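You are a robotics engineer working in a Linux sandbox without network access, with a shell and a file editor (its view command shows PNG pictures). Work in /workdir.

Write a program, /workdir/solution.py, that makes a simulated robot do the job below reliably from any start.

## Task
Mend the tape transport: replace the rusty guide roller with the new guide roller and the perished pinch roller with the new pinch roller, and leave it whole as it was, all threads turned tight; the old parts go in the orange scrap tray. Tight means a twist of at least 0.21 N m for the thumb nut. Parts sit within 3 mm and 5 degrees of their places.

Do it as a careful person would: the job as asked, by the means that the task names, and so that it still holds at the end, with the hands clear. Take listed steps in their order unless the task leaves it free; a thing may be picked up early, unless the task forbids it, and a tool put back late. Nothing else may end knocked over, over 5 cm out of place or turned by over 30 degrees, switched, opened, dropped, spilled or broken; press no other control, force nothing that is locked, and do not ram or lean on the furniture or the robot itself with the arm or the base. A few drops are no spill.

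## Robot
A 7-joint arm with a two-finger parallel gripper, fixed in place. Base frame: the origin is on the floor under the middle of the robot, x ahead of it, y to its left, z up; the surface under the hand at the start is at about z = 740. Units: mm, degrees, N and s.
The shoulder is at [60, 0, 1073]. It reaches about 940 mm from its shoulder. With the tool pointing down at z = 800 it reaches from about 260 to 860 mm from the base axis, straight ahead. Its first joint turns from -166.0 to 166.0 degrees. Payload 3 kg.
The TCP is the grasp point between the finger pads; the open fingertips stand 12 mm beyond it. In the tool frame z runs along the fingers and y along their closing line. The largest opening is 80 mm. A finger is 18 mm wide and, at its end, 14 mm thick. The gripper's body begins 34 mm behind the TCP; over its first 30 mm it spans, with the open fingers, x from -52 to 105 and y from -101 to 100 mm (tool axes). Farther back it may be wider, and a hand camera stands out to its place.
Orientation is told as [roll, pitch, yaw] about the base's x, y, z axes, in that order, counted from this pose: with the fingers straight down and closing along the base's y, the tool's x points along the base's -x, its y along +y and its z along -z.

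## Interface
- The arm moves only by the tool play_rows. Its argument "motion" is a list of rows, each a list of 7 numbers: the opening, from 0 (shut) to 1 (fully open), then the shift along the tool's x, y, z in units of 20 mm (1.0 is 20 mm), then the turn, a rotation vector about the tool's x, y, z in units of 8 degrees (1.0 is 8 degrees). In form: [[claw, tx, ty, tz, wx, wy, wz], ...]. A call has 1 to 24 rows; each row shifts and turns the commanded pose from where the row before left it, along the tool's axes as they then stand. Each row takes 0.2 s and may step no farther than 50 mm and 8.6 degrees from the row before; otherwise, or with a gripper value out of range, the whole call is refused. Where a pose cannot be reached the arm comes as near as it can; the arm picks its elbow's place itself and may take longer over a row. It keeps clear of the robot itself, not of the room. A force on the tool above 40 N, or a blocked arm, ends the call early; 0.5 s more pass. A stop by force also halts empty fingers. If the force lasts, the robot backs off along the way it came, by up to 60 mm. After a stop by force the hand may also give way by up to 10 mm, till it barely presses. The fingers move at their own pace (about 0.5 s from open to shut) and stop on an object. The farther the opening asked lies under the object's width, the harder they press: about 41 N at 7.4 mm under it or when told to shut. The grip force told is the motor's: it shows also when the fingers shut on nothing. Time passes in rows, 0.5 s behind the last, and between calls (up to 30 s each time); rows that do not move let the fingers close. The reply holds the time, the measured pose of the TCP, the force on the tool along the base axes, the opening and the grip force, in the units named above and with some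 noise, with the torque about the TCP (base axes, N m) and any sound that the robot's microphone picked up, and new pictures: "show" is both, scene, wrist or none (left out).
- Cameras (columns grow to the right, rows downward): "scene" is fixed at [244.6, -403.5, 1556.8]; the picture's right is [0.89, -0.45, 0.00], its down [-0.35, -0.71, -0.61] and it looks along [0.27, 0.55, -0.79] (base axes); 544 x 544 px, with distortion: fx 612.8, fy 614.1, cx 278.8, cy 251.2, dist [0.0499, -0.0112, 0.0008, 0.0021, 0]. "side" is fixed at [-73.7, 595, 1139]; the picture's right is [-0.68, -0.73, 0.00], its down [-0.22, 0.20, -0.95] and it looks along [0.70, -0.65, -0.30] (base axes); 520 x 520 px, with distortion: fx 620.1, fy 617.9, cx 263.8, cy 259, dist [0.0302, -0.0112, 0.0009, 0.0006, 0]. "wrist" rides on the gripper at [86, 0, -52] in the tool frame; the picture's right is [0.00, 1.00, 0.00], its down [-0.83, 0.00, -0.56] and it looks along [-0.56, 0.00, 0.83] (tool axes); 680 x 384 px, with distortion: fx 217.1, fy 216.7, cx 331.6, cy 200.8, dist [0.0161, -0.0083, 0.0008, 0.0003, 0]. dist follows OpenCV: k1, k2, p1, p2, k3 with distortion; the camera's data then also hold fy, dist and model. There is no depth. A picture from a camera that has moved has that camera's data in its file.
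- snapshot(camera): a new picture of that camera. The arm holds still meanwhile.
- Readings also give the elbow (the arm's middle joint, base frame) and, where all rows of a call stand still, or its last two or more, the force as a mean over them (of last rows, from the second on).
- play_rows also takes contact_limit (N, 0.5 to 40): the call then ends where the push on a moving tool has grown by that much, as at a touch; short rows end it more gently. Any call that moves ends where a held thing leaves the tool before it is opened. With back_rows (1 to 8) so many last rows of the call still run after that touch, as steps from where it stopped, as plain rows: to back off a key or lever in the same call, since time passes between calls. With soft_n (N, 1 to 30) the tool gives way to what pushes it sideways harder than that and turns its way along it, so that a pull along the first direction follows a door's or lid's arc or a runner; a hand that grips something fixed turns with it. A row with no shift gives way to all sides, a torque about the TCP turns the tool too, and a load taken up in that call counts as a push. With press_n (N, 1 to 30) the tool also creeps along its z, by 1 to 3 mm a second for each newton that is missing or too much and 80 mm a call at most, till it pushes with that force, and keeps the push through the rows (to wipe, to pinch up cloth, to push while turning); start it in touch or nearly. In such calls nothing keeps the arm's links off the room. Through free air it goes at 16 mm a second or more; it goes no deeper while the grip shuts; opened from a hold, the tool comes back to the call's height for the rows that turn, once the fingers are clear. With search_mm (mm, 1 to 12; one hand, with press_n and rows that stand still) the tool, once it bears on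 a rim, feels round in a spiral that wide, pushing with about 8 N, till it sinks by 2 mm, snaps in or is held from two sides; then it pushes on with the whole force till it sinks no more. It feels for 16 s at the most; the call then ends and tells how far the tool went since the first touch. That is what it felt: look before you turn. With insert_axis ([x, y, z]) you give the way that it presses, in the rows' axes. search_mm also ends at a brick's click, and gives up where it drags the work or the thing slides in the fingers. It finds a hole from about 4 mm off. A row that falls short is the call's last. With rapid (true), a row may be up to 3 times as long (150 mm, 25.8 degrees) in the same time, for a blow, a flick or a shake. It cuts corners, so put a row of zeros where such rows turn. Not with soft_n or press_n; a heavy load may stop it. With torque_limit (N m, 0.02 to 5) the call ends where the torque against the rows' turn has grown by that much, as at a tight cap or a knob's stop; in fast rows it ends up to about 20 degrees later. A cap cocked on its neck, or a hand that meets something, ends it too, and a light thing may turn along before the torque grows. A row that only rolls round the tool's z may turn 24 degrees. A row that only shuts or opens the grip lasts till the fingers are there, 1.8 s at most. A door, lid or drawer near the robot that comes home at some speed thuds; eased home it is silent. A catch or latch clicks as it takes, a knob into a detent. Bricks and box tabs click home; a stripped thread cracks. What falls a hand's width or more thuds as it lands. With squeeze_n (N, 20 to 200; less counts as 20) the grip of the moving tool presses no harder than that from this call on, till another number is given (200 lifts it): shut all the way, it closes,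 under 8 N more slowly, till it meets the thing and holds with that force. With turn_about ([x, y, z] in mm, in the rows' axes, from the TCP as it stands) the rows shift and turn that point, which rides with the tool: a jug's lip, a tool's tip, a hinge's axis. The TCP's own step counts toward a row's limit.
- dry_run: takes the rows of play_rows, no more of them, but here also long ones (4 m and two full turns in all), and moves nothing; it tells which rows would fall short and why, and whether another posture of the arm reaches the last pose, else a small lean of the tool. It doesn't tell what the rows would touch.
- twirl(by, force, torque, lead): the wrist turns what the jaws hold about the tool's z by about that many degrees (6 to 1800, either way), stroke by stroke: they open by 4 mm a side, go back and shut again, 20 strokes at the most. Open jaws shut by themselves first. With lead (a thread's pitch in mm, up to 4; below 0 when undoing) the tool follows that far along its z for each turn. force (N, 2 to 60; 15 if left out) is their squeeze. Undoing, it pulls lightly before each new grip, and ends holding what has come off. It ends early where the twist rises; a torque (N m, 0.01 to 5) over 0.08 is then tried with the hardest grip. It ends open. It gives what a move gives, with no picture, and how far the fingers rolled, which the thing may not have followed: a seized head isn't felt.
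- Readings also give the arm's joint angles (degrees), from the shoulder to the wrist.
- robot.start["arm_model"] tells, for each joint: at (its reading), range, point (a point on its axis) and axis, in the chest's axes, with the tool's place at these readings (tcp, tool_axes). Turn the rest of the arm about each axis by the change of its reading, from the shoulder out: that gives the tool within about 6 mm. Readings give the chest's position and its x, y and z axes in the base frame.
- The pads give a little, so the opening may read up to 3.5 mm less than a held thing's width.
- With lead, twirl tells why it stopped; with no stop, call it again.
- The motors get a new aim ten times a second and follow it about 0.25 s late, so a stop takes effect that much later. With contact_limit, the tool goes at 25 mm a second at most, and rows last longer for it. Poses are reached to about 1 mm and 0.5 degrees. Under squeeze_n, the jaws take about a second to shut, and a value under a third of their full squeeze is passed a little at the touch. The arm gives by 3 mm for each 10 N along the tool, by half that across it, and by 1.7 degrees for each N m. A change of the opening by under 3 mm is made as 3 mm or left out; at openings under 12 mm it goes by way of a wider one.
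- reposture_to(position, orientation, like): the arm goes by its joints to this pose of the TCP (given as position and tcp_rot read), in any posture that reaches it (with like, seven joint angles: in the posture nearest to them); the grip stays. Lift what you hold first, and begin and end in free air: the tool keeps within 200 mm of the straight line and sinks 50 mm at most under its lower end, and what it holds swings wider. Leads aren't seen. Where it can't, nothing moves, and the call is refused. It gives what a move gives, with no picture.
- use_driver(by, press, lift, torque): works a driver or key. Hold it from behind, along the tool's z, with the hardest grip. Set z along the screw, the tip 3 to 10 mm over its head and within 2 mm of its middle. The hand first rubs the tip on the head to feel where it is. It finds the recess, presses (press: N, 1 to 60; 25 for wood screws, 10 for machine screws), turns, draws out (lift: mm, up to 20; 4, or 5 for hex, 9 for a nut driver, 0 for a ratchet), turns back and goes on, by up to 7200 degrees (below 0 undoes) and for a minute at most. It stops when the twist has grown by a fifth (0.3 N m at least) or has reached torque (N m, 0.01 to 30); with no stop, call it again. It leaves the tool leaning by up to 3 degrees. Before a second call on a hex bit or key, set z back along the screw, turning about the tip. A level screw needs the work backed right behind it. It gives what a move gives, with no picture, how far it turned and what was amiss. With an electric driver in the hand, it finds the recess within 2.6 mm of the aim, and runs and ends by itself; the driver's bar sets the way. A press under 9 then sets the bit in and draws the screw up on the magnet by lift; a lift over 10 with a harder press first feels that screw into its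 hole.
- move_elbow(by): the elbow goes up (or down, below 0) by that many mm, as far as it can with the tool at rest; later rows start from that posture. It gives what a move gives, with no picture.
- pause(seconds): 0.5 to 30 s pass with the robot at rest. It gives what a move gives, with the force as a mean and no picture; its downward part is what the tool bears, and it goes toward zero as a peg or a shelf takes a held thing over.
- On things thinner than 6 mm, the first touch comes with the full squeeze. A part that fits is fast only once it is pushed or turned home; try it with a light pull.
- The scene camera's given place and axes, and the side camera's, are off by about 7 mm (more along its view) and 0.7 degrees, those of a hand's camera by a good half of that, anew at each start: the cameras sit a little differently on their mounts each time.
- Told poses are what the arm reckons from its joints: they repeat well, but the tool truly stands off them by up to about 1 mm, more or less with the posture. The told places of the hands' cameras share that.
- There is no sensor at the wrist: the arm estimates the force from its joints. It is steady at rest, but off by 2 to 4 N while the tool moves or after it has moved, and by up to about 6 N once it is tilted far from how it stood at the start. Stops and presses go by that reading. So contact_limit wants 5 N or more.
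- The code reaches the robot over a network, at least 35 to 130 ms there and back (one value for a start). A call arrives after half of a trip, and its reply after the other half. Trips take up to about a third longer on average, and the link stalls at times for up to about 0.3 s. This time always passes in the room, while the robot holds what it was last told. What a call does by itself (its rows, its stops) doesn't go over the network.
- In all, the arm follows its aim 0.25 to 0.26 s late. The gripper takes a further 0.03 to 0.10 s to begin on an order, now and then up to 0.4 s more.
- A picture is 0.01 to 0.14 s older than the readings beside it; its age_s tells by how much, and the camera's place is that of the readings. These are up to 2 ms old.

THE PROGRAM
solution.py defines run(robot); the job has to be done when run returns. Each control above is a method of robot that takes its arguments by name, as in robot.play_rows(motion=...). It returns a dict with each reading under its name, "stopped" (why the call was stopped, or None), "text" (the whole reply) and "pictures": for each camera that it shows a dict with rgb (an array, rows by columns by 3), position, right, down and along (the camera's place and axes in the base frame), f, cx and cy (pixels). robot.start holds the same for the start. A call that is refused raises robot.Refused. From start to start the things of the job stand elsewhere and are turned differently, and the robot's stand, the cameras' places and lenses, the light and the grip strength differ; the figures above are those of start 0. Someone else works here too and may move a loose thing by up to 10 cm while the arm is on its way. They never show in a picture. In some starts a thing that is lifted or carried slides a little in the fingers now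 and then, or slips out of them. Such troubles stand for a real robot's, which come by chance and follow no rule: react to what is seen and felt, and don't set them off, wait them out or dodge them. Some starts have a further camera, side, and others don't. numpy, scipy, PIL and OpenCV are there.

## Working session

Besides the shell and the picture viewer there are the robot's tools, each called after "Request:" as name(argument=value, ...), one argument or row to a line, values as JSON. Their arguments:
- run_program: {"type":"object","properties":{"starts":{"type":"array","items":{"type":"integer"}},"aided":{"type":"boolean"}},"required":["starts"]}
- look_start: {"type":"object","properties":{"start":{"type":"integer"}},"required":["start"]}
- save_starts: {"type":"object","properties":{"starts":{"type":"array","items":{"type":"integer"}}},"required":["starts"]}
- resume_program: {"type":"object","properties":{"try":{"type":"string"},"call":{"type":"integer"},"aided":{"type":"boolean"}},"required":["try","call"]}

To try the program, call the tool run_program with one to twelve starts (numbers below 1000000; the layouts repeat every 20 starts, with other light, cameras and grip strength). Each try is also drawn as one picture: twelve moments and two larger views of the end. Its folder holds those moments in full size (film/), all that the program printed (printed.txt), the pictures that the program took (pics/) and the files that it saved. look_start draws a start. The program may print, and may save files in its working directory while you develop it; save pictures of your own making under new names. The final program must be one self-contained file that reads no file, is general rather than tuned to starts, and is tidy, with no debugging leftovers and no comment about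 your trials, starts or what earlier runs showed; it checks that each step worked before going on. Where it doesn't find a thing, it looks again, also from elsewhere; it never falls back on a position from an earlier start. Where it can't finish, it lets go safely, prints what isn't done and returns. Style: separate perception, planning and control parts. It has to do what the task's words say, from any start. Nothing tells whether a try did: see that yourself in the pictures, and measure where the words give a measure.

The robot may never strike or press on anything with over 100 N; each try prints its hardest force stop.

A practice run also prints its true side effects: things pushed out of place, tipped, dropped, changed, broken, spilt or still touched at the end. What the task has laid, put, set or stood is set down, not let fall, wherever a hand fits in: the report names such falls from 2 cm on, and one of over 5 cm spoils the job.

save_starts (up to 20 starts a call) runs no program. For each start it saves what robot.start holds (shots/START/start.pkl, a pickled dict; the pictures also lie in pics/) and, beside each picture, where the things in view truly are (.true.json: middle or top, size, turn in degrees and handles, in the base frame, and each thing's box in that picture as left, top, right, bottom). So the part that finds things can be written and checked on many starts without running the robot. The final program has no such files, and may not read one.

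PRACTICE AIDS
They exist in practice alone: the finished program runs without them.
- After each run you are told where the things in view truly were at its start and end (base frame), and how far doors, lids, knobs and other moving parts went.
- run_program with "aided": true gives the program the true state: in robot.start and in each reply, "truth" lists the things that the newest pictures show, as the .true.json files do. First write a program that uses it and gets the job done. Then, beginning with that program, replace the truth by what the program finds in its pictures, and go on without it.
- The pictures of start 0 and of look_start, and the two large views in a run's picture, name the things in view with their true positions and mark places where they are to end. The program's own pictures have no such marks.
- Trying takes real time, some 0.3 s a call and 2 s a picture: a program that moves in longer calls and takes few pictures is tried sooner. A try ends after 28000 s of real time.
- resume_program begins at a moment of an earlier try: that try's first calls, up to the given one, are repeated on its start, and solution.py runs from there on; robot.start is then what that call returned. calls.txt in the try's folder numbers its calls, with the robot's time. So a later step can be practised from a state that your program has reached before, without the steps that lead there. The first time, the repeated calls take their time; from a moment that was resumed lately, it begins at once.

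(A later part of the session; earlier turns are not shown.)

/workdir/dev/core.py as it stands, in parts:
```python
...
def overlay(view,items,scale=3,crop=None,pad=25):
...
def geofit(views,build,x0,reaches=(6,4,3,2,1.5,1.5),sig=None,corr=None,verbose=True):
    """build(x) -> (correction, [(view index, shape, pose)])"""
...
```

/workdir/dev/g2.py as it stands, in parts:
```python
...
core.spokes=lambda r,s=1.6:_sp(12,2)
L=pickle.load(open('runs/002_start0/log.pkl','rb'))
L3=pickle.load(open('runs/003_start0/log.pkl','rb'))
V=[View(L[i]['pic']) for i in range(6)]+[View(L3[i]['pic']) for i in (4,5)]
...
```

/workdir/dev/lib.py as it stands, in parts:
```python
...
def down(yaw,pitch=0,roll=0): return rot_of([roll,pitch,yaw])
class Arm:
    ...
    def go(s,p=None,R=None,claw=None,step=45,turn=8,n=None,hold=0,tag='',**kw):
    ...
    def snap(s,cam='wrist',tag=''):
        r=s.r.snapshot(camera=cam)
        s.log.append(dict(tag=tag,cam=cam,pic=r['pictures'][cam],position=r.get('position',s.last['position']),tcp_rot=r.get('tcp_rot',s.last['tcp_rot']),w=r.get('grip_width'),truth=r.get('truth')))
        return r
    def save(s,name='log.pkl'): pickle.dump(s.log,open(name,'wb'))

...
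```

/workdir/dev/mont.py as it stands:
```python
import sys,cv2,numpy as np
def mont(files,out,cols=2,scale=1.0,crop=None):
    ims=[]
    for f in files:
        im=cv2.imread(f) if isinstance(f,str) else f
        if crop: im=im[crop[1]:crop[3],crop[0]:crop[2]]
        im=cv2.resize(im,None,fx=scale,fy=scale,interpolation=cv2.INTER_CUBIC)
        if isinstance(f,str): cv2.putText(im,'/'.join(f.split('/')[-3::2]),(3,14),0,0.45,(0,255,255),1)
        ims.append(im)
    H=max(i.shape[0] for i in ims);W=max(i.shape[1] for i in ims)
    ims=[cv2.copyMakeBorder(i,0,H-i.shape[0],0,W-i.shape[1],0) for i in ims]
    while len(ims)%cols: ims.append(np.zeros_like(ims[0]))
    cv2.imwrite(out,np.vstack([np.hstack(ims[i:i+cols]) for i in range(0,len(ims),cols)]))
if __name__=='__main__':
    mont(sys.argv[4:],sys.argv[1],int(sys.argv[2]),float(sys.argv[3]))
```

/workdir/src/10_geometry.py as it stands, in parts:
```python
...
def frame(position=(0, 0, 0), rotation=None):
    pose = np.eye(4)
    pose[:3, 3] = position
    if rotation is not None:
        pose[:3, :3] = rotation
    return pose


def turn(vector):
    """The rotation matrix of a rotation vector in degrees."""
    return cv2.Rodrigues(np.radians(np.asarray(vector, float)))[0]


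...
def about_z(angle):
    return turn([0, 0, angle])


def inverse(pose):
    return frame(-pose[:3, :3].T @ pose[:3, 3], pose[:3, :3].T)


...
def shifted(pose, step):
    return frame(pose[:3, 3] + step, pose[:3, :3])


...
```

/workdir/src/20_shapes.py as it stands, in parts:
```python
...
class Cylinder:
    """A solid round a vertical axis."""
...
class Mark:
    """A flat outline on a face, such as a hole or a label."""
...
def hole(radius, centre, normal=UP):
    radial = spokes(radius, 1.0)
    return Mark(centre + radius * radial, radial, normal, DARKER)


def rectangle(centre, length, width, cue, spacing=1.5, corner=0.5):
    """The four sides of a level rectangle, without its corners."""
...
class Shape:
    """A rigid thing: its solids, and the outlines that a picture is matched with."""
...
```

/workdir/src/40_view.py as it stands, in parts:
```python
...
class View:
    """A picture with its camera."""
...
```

View /tmp/a.png

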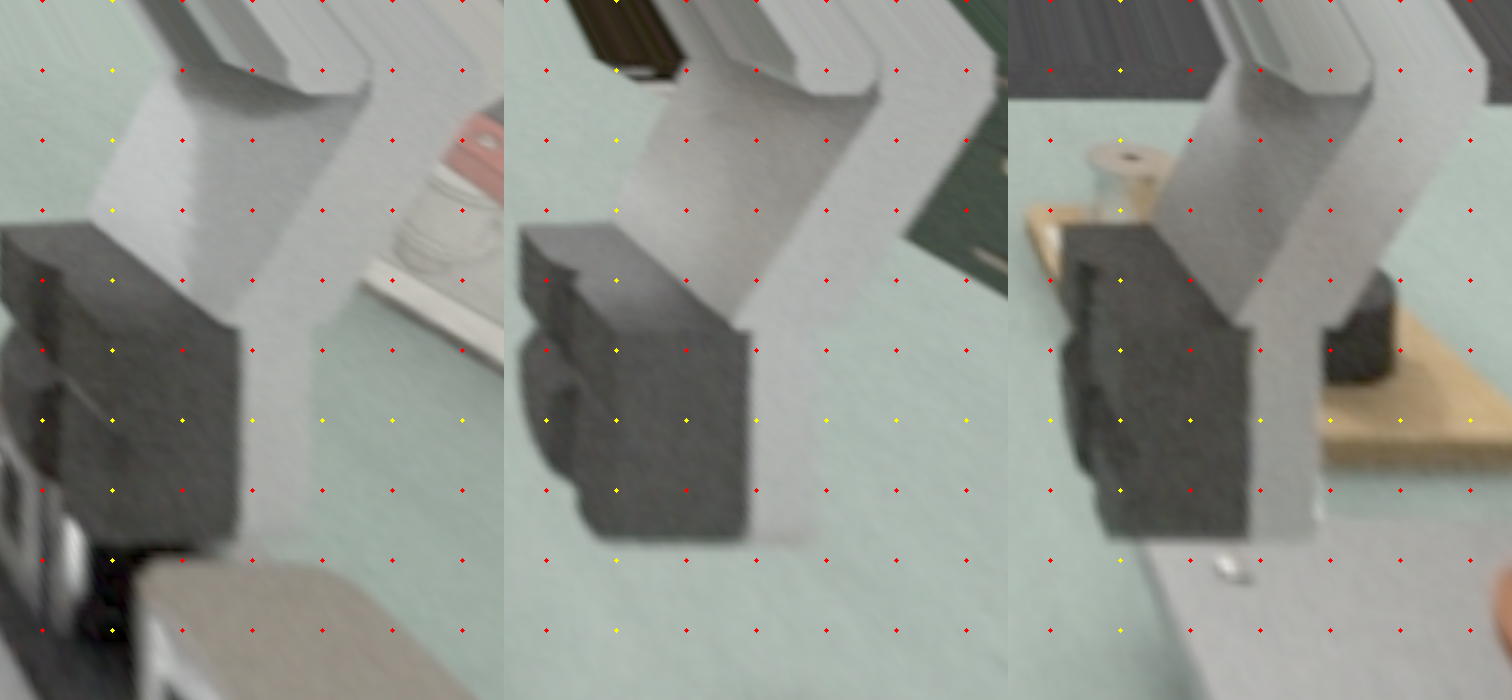

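```bash
cd /workdir; cat > dev/g4.py <<'E'
import sys; sys.path.insert(0,'dev')
from core import *
from mont import mont
import core
L=pickle.load(open('runs/005_start0/log.pkl','rb'))
for l in L[:16]:
    if l['cam']!='wrist': continue
    v=View(l['pic'])
    T=frame(l['position'],Rotation.from_euler('xyz',l['tcp_rot'],degrees=True).as_matrix()@TOOL_DOWN)
    print(np.round((inverse(T)@v.told)[:3,3],2),end=' ')
print()
Ms=[]
for s in range(20):
    d=pickle.load(open(f'shots/{s}/start.pkl','rb')); v=View(d['pictures']['wrist'])
    T=frame(d['position'],Rotation.from_euler('xyz',d['tcp_rot'],degrees=True).as_matrix()@TOOL_DOWN)
    Ms.append(inverse(T)@v.told)
print(np.round(np.mean(Ms,0),4),np.round(np.std(Ms,0),4)); M=np.mean(Ms,0); M=frame(M[:3,3],Rotation.from_matrix(M[:3,:3]).as_matrix()); np.save('dev/mount.npy',M)
print([ (d['pictures']['wrist']['cx'],d['pictures']['wrist']['cy']) for d in (pickle.load(open(f'shots/{s}/start.pkl','rb')) for s in range(5))])
def along_fixed(a,b,spacing):
    a,b=np.asarray(a,float),np.asarray(b,float); count=10
    return a+np.outer((np.arange(count)+1)/(count+1),b-a)
core.along=along_fixed
_sp=core.spokes
core.spokes=lambda r,s=1.6:_sp(12,2)
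C=frame([3.06,.19,6.57],turn([-.49,.25,.07]))
ids=[(25,80.1),(27,80.1),(28,80.1),(29,80.1),(11,51.6),(10,39.6),(18,59.7),(5,47.7),(17,47.7)]
V=[View(L[i]['pic']) for i,w in ids]
for v in V: v.told=M
D=dict(xn=9,xf=-9,yo=9.2,zt=-6.5,tip=8.6,dy=0,zt2=-6.5)
names=list(D)
X,Y,Z=np.eye(3)
def build(x):
    d=dict(zip(names,x)); it=[]
    for k,(i,w) in enumerate(ids):
        m=[]
        for s in (-1,1):
            yo=s*(w/2+d['yo'])+d['dy']; yi=s*(w/2+1)+d['dy']
            m+=[Mark(along_fixed([d['xn'],yo,-6],[d['xn'],yo,8],1),s*Y,X,DARKER),Mark(along_fixed([8,yo,d['zt']],[-8,yo,d['zt']],1),s*Y,-Z,DARKER),
                Mark(along_fixed([d['xn'],yi,d['tip']],[d['xn'],yo,d['tip']],1),Z,X,DARKER),Mark(along_fixed([d['xf'],yi,d['zt']],[d['xf'],yo-s,d['zt']],1),-X,-Z,DARKER)]
        it.append((k,Shape('pads',[],m),np.eye(4)))
    return C,it
x=geofit(V,build,list(D.values()),(3,3,2,2,1.5,1.5),np.full(len(D),3.))
print({n:round(float(v),2) for n,v in zip(names,x)})
# held rollers
for i,kind in ((14,'g'),(16,'g'),(21,'p'),(23,'p'),(1,'n'),(3,'n')):
    v=View(L[i]['pic']); v.told=M
    w={'g':29.7,'p':39.3,'n':26.7}[kind]
    v.in_front=[(Shape('f',[Box([-9,w/2,-7],[9,w/2+14,9],'k'),Box([-9,-w/2-14,-7],[9,-w/2,9],'k')]),np.eye(4))]
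    D=dict(x=0,y=0,z=8.5 if kind!='n' else 13,a=0,b=0,**{'g':dict(w=12,f=2.5,h=3.2,f2=2.5),'p':dict(e=10,bR=9,h=3.2,e2=10),'n':dict(nb=-3.5,h=3)}[kind]); names=list(D)
    def build(x):
        d=dict(zip(names,x)); P=frame(x[:3],turn([d['a'],d['b'],0])@TOOL_DOWN)
        if kind=='g': s=Shape('g',[Cylinder(15.5,12-d['f'],12,'r',cue=REDDER),Cylinder(15.5,-12,-12+d['f2'],'r',cue=REDDER),Cylinder(d['w'],-10,10,'r',cue=REDDER,rims=False)],[hole(d['h'],12*UP)])
        if kind=='p': s=Shape('p',[Cylinder(20,-d['e2'],d['e'],'r',cue=DARKER),Cylinder(d['bR'],-12,12,'r',cue=YELLOWER)],[hole(d['h'],12*UP)])
        if kind=='n': s=Shape('n',[Cylinder(13.8,d['nb'],7.5,'r',cue=YELLOWER)],[hole(d['h'],7.5*UP)])
        return C,[(0,s,P)]
    x=geofit([v],build,list(D.values()),(5,4,3,3,2,2,1.5,1.5),np.full(len(D),3.),verbose=False)
    print(i,{n:round(float(v),2) for n,v in zip(names,x)})
    globals().setdefault('ims',[]).append(overlay(v,[build(x)[1][0][1:]],4,(260,225,385,350)))
mont(ims,'/tmp/a.png',3)
E
python3 dev/g4.py
```

```text
[ 8.662e+01  5.000e-02 -5.125e+01] [ 85.7   -0.28 -51.2 ] [ 85.6   -0.13 -51.5 ] [ 86.8   -0.53 -51.6 ] [ 86.7   -0.53 -51.6 ] [ 86.6   -0.53 -51.5 ] [ 86.61  -0.38 -51.45] [ 86.86  -0.37 -51.3 ] [ 86.57  -0.6  -51.25] [ 86.57  -0.7  -51.65] [ 86.37  -0.41 -51.55] 
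[[ 1.00000e-04 -8.27100e-01 -5.62000e-01  8.64359e+01]
 [ 1.00000e+00  1.00000e-04 -0.00000e+00  2.04800e-01]
 [ 1.00000e-04 -5.62000e-01  8.27100e-01 -5.13703e+01]
 [ 0.00000e+00  0.00000e+00  0.00000e+00  1.00000e+00]] [[0.0013 0.0006 0.0008 0.4989]
 [0.     0.0012 0.0011 0.4898]
 [0.001  0.0008 0.0006 0.16  ]
 [0.     0.     0.     0.    ]]
[(331.6, 200.8), (331.6, 200.8), (331.6, 200.8), (331.6, 200.8), (331.6, 200.8)]
3 med 0.989 720
3 med 0.334 720
2 med 0.195 720
2 med 0.159 720
1.5 med 0.16 720
1.5 med 0.155 720
{'xn': 9.3, 'xf': -9.84, 'yo': 9.3, 'zt': -5.63, 'tip': 8.75, 'dy': 0.44, 'zt2': -6.5}
14 {'x': -0.35, 'y': 0.4, 'z': 8.16, 'a': 0.06, 'b': -0.35, 'w': 12.3, 'f': 3.46, 'h': 3.26, 'f2': 2.51}
16 {'x': -0.4, 'y': 0.36, 'z': 8.24, 'a': 0.21, 'b': 0.18, 'w': 12.04, 'f': 3.47, 'h': 3.13, 'f2': 2.54}
21 {'x': -0.03, 'y': 0.46, 'z': 8.71, 'a': -0.06, 'b': -0.42, 'e': 9.88, 'bR': 9.08, 'h': 3.02, 'e2': 10.04}
23 {'x': -0.02, 'y': 0.45, 'z': 8.73, 'a': -0.09, 'b': -0.34, 'e': 9.91, 'bR': 9.06, 'h': 3.04, 'e2': 10.73}
1 {'x': -0.93, 'y': 0.33, 'z': 12.25, 'a': 0.16, 'b': 0.58, 'nb': -2.25, 'h': 3.1}
3 {'x': -0.83, 'y': 0.32, 'z': 12.18, 'a': 0.0, 'b': 0.57, 'nb': -2.44, 'h': 3.11}
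```

View /tmp/a.png

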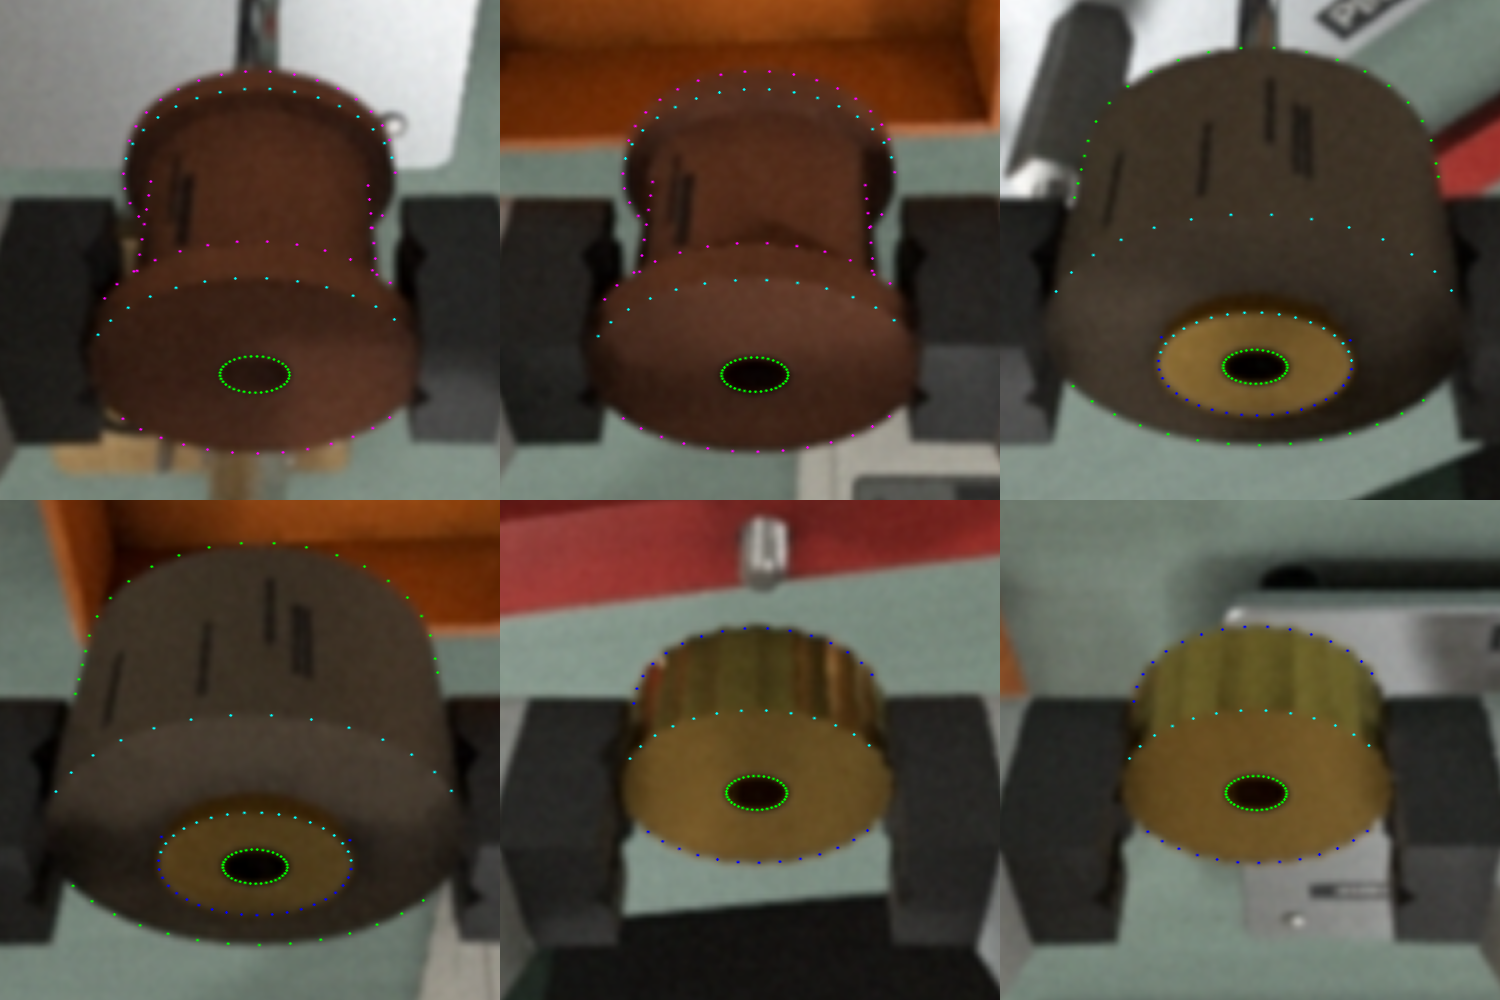

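```bash
cd /workdir; cat > dev/g5.py <<'E'
import sys; sys.path.insert(0,'dev')
from core import *
from mont import mont
import core
def along_fixed(a,b,spacing):
    a,b=np.asarray(a,float),np.asarray(b,float); L=np.linalg.norm(b-a)
    count=5 if L<13 else 12 if L<60 else 30
    return a+np.outer((np.arange(count)+1)/(count+1),b-a)
core.along=along_fixed
_sp=core.spokes
core.spokes=lambda r,s=1.6:_sp(12,2)
L=pickle.load(open('runs/002_start0/log.pkl','rb'));L3=pickle.load(open('runs/003_start0/log.pkl','rb'));L5=pickle.load(open('runs/005_start0/log.pkl','rb'))
LL=L[:6]+[L3[5]]+[L5[i] for i in (25,27,28,29)]
M=frame([86.3,0,-51.4],np.array([[0,-.8271,-.562],[1,0,0],[0,-.562,.8271]])); M[:3,:3]=Rotation.from_matrix(M[:3,:3]).as_matrix()
X,Y,Z=np.eye(3)
for mode in ('told','reading'):
    V=[View(l['pic']) for l in LL]; T=[]
    for v,l in zip(V,LL):
        t=v.told@inverse(M)
        if mode=='reading':
            print(np.round(t[:3,3]-l['position'],2),end=' '); t[:3,3]=l['position']; v.told=t@M
        T.append(t)
    D=dict(cx=2.7,cy=.5,cz=6.4,rx=-.45,ry=.25,rz=.1,px=535.3,py=49.9,pyaw=-90,lz=.7,oz=0,W=239,H=149,hz=5.5,hy0=27.5,hy1=60.8,hx0=-75,hx1=35,xn=9.3,xf=-9.8,yo=9.3,zt=-5.6,tip=8.75,dy=0,ly=-66,lw=29.8,lh=8.9,ux=80,uy=44)
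    names=list(D); x0=np.array(list(D.values()),float)
    def build(x):
        d=dict(zip(names,x))
        C=frame(x[:3],turn(x[3:6])); P=frame([d['px'],d['py'],762],about_z(d['pyaw']))
        marks=sum([rectangle(np.array(c),w,d['lh'],DARKER) for c,w in (([-46,d['ly'],d['lz']],d['lw']),([46,d['ly'],d['lz']],d['lw']),([d['ux'],d['uy'],d['lz']],d['lw']+10))],[])+rectangle(np.array([0,0,d['oz']]),d['W'],d['H'],ANY,corner=8)
        blk=Box([d['hx0'],d['hy0'],0],[d['hx1'],d['hy1'],d['hz']],'black',DARKER)
        class Sil:
            def edges(s,eye):
                e=blk.edges(eye); return e._replace(facing=e.facing&(e.cue!=ANY))
        heads=[Box([c-12,32,0],[c+12,56,30],'steel') for c in (-56,-20,16)]
        b=np.array([0,-34.,0]); at=b[:2]
        sol=[Box(b+[-56,-9,37],b+[56,9,45],'red',REDDER),Cylinder(13.8,50,60,'brass',at,YELLOWER)]
        rol=[Cylinder(15.5,12,36,'r',(-46,-34),REDDER),Cylinder(20,14,34,'r',(46,-34),DARKER)]
        pl=Shape('plate',[blk]+heads,marks,[Sil()])
        asm=Shape('asm',[blk]+heads+sol+rol,marks+[hole(3.5,b+[46,0,45]),hole(3.5,b+[-46,0,45]),hole(3,b+[0,0,60])],[Sil()]+sol)
        m=[];w=80.1
        for s in (-1,1):
            yo=s*(w/2+d['yo'])+d['dy']; yi=s*(w/2+1)+d['dy']
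            m+=[Mark(along_fixed([d['xn'],yo,-6],[d['xn'],yo,8],1),s*Y,X,DARKER),Mark(along_fixed([8,yo,d['zt']],[-8,yo,d['zt']],1),s*Y,-Z,DARKER),
                Mark(along_fixed([d['xn'],yi,d['tip']],[d['xn'],yo,d['tip']],1),Z,X,DARKER),Mark(along_fixed([d['xf'],yi,d['zt']],[d['xf'],yo-s,d['zt']],1),-X,-Z,DARKER)]
        pads=Shape('pads',[],m)
        return C,[(k,asm if k<7 else pl,P) for k in range(len(V))]+[(k,pads,T[k]) for k in range(len(V))]
    x=geofit(V,build,x0,(3,3,2,2,1.5,1.5),np.full(len(x0),3.),verbose=False); x=geofit(V,build,x,(1.5,),np.full(len(x0),3.))
    print(mode,{n:round(float(v),2) for n,v in zip(names,x)})
    # per-view plate position
    C,it=build(x); out=[]
    for k in range(len(V)):
        y=geofit([V[k]],lambda y:(C,[(0,it[k][1],shifted(it[k][2],y))]),np.zeros(3),(2,1.5,1.5),verbose=False); out.append(y)
    print(np.round(np.array(out).T,2))
E
python3 dev/g5.py
```

```text
1.5 med 0.188 5400
told {'cx': 3.09, 'cy': 0.2, 'cz': 6.78, 'rx': -0.47, 'ry': 0.22, 'rz': 0.14, 'px': 535.74, 'py': 49.92, 'pyaw': -90.03, 'lz': 0.49, 'oz': 0.35, 'W': 238.52, 'H': 148.39, 'hz': 5.23, 'hy0': 27.85, 'hy1': 61.09, 'hx0': -74.93, 'hx1': 34.84, 'xn': 9.24, 'xf': -9.78, 'yo': 9.15, 'zt': -5.59, 'tip': 8.83, 'dy': 0.16, 'ly': -66.09, 'lw': 29.76, 'lh': 8.89, 'ux': 80.19, 'uy': 44.01}
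[[-0.2   0.11  0.06  0.13 -0.03 -0.15  0.21 -0.04 -0.09 -0.16  0.03]
 [ 0.09 -0.1   0.06 -0.06 -0.21  0.32  0.04  0.02  0.03  0.12 -0.19]
 [-0.14  0.01  0.03 -0.27  0.02 -0.2   0.02 -0.07 -0.    0.21  0.11]]
[ 0.29 -0.08  0.29] [ 0.22 -0.1  -0.16] [0.25 0.18 0.41] [ 0.3  -0.18 -0.32] [0.27 0.08 0.21] [ 0.62 -0.2   0.1 ] [0.42 0.15 0.07] [0.4  0.06 0.04] [ 0.43 -0.04  0.15] [ 0.34 -0.13  0.38] [ 0.64 -0.28  0.14] 1.5 med 0.222 5401
reading {'cx': 3.1, 'cy': 0.19, 'cz': 6.62, 'rx': -0.47, 'ry': 0.23, 'rz': 0.12, 'px': 535.35, 'py': 49.98, 'pyaw': -89.98, 'lz': 0.46, 'oz': 0.2, 'W': 238.89, 'H': 148.52, 'hz': 5.14, 'hy0': 27.84, 'hy1': 60.97, 'hx0': -74.97, 'hx1': 34.96, 'xn': 9.24, 'xf': -9.8, 'yo': 9.23, 'zt': -5.65, 'tip': 8.78, 'dy': 0.22, 'ly': -66.1, 'lw': 29.77, 'lh': 8.94, 'ux': 80.27, 'uy': 43.91}
[[-0.15  0.2   0.12  0.17  0.04 -0.27  0.13 -0.09 -0.19 -0.14  0.  ]
 [ 0.18  0.02 -0.08  0.1  -0.39  0.6  -0.08  0.01  0.09  0.13 -0.03]
 [-0.41  0.25 -0.24  0.08 -0.04 -0.13  0.02 -0.03 -0.04  0.03  0.09]]
```

```bash
cd /workdir; cat > dev/e2.py <<'E'
def run(robot):
    a=Arm(robot)
    T={t['name']:t for t in robot.start['truth']}
    nut=np.array(T['thumb nut']['centre']); f=T['thumb nut']['yaw']+90
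    u=np.array([np.cos(np.radians(f)),np.sin(np.radians(f)),0]); v=np.array([-u[1],u[0],0])
    a.go([nut[0],nut[1],1000],down(f),tag='high')
    a.go(nut+34*u+[0,0,130],down(f)); r=a.snap(tag='survey'); T.update({t['name']:t for t in r['truth']})
    a.go(nut+15*u+[0,0,50],down(f-70)); a.snap(tag='cal')
    a.go(nut+15*u+[0,0,50],down(f+10)); a.snap(tag='cal')
    a.go(nut+[0,0,50],down(f+90)); a.snap(tag='cal')
    a.go(nut+[0,0,50],down(f+165)); a.snap(tag='cal')
    a.go(nut+[0,0,80],down(f+60)); 
    for n in ('pinch roller','guide roller'):
        c=np.array(T[n]['centre']); c[2]=760
        a.go(c+20*u+[0,0,100],down(f)); a.snap(tag=n)
        w=np.array([np.cos(np.radians(f+90)),np.sin(np.radians(f+90)),0])
        a.go(c+20*w+[0,0,100],down(f+90)); a.snap(tag=n)
    if abs(nut[0]-501)+abs(nut[1]-50)<1:
        a.go(nut+[0,0,40],down(f)); 
        for ax in (1,2):
          for d in (.1,.1,.1,.2,.2,-.1,-.1,-.1,-.2,-.2,.4,-.4,.8,-.8):
            p0=np.array(a.last['position']); row=[1,0,0,0,0,0,0]; row[ax]=d/20
            a.last=robot.play_rows(motion=[row,[1,0,0,0,0,0,0]]); print('step',ax,d,np.round(np.array(a.last['position'])-p0,1),a.last['tcp_rot'])
        for st in (10,3,1):
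            a.last=robot.play_rows(motion=[[1,0,0,-.5,0,0,0]]*2+[[1,0,0,.5,0,0,0]]); p0=np.array(a.last['position'])
            for k in range(3):
                n=max(1,6//st); a.last=robot.play_rows(motion=[[1,0,0,6/n/20,0,0,0]]*n); print('down',st,np.round(np.array(a.last['position'])-p0,1),a.last['tcp_rot'],a.last['ft_force'])
            a.last=robot.pause(seconds=2); print('pause',np.round(np.array(a.last['position'])-p0,1),a.last['tcp_rot'])
            a.last=robot.play_rows(motion=[[1,0,0,-.4,0,0,0]])
    a.save()
E
cat dev/lib.py dev/e2.py > solution.py
```

```text
(no output)
```

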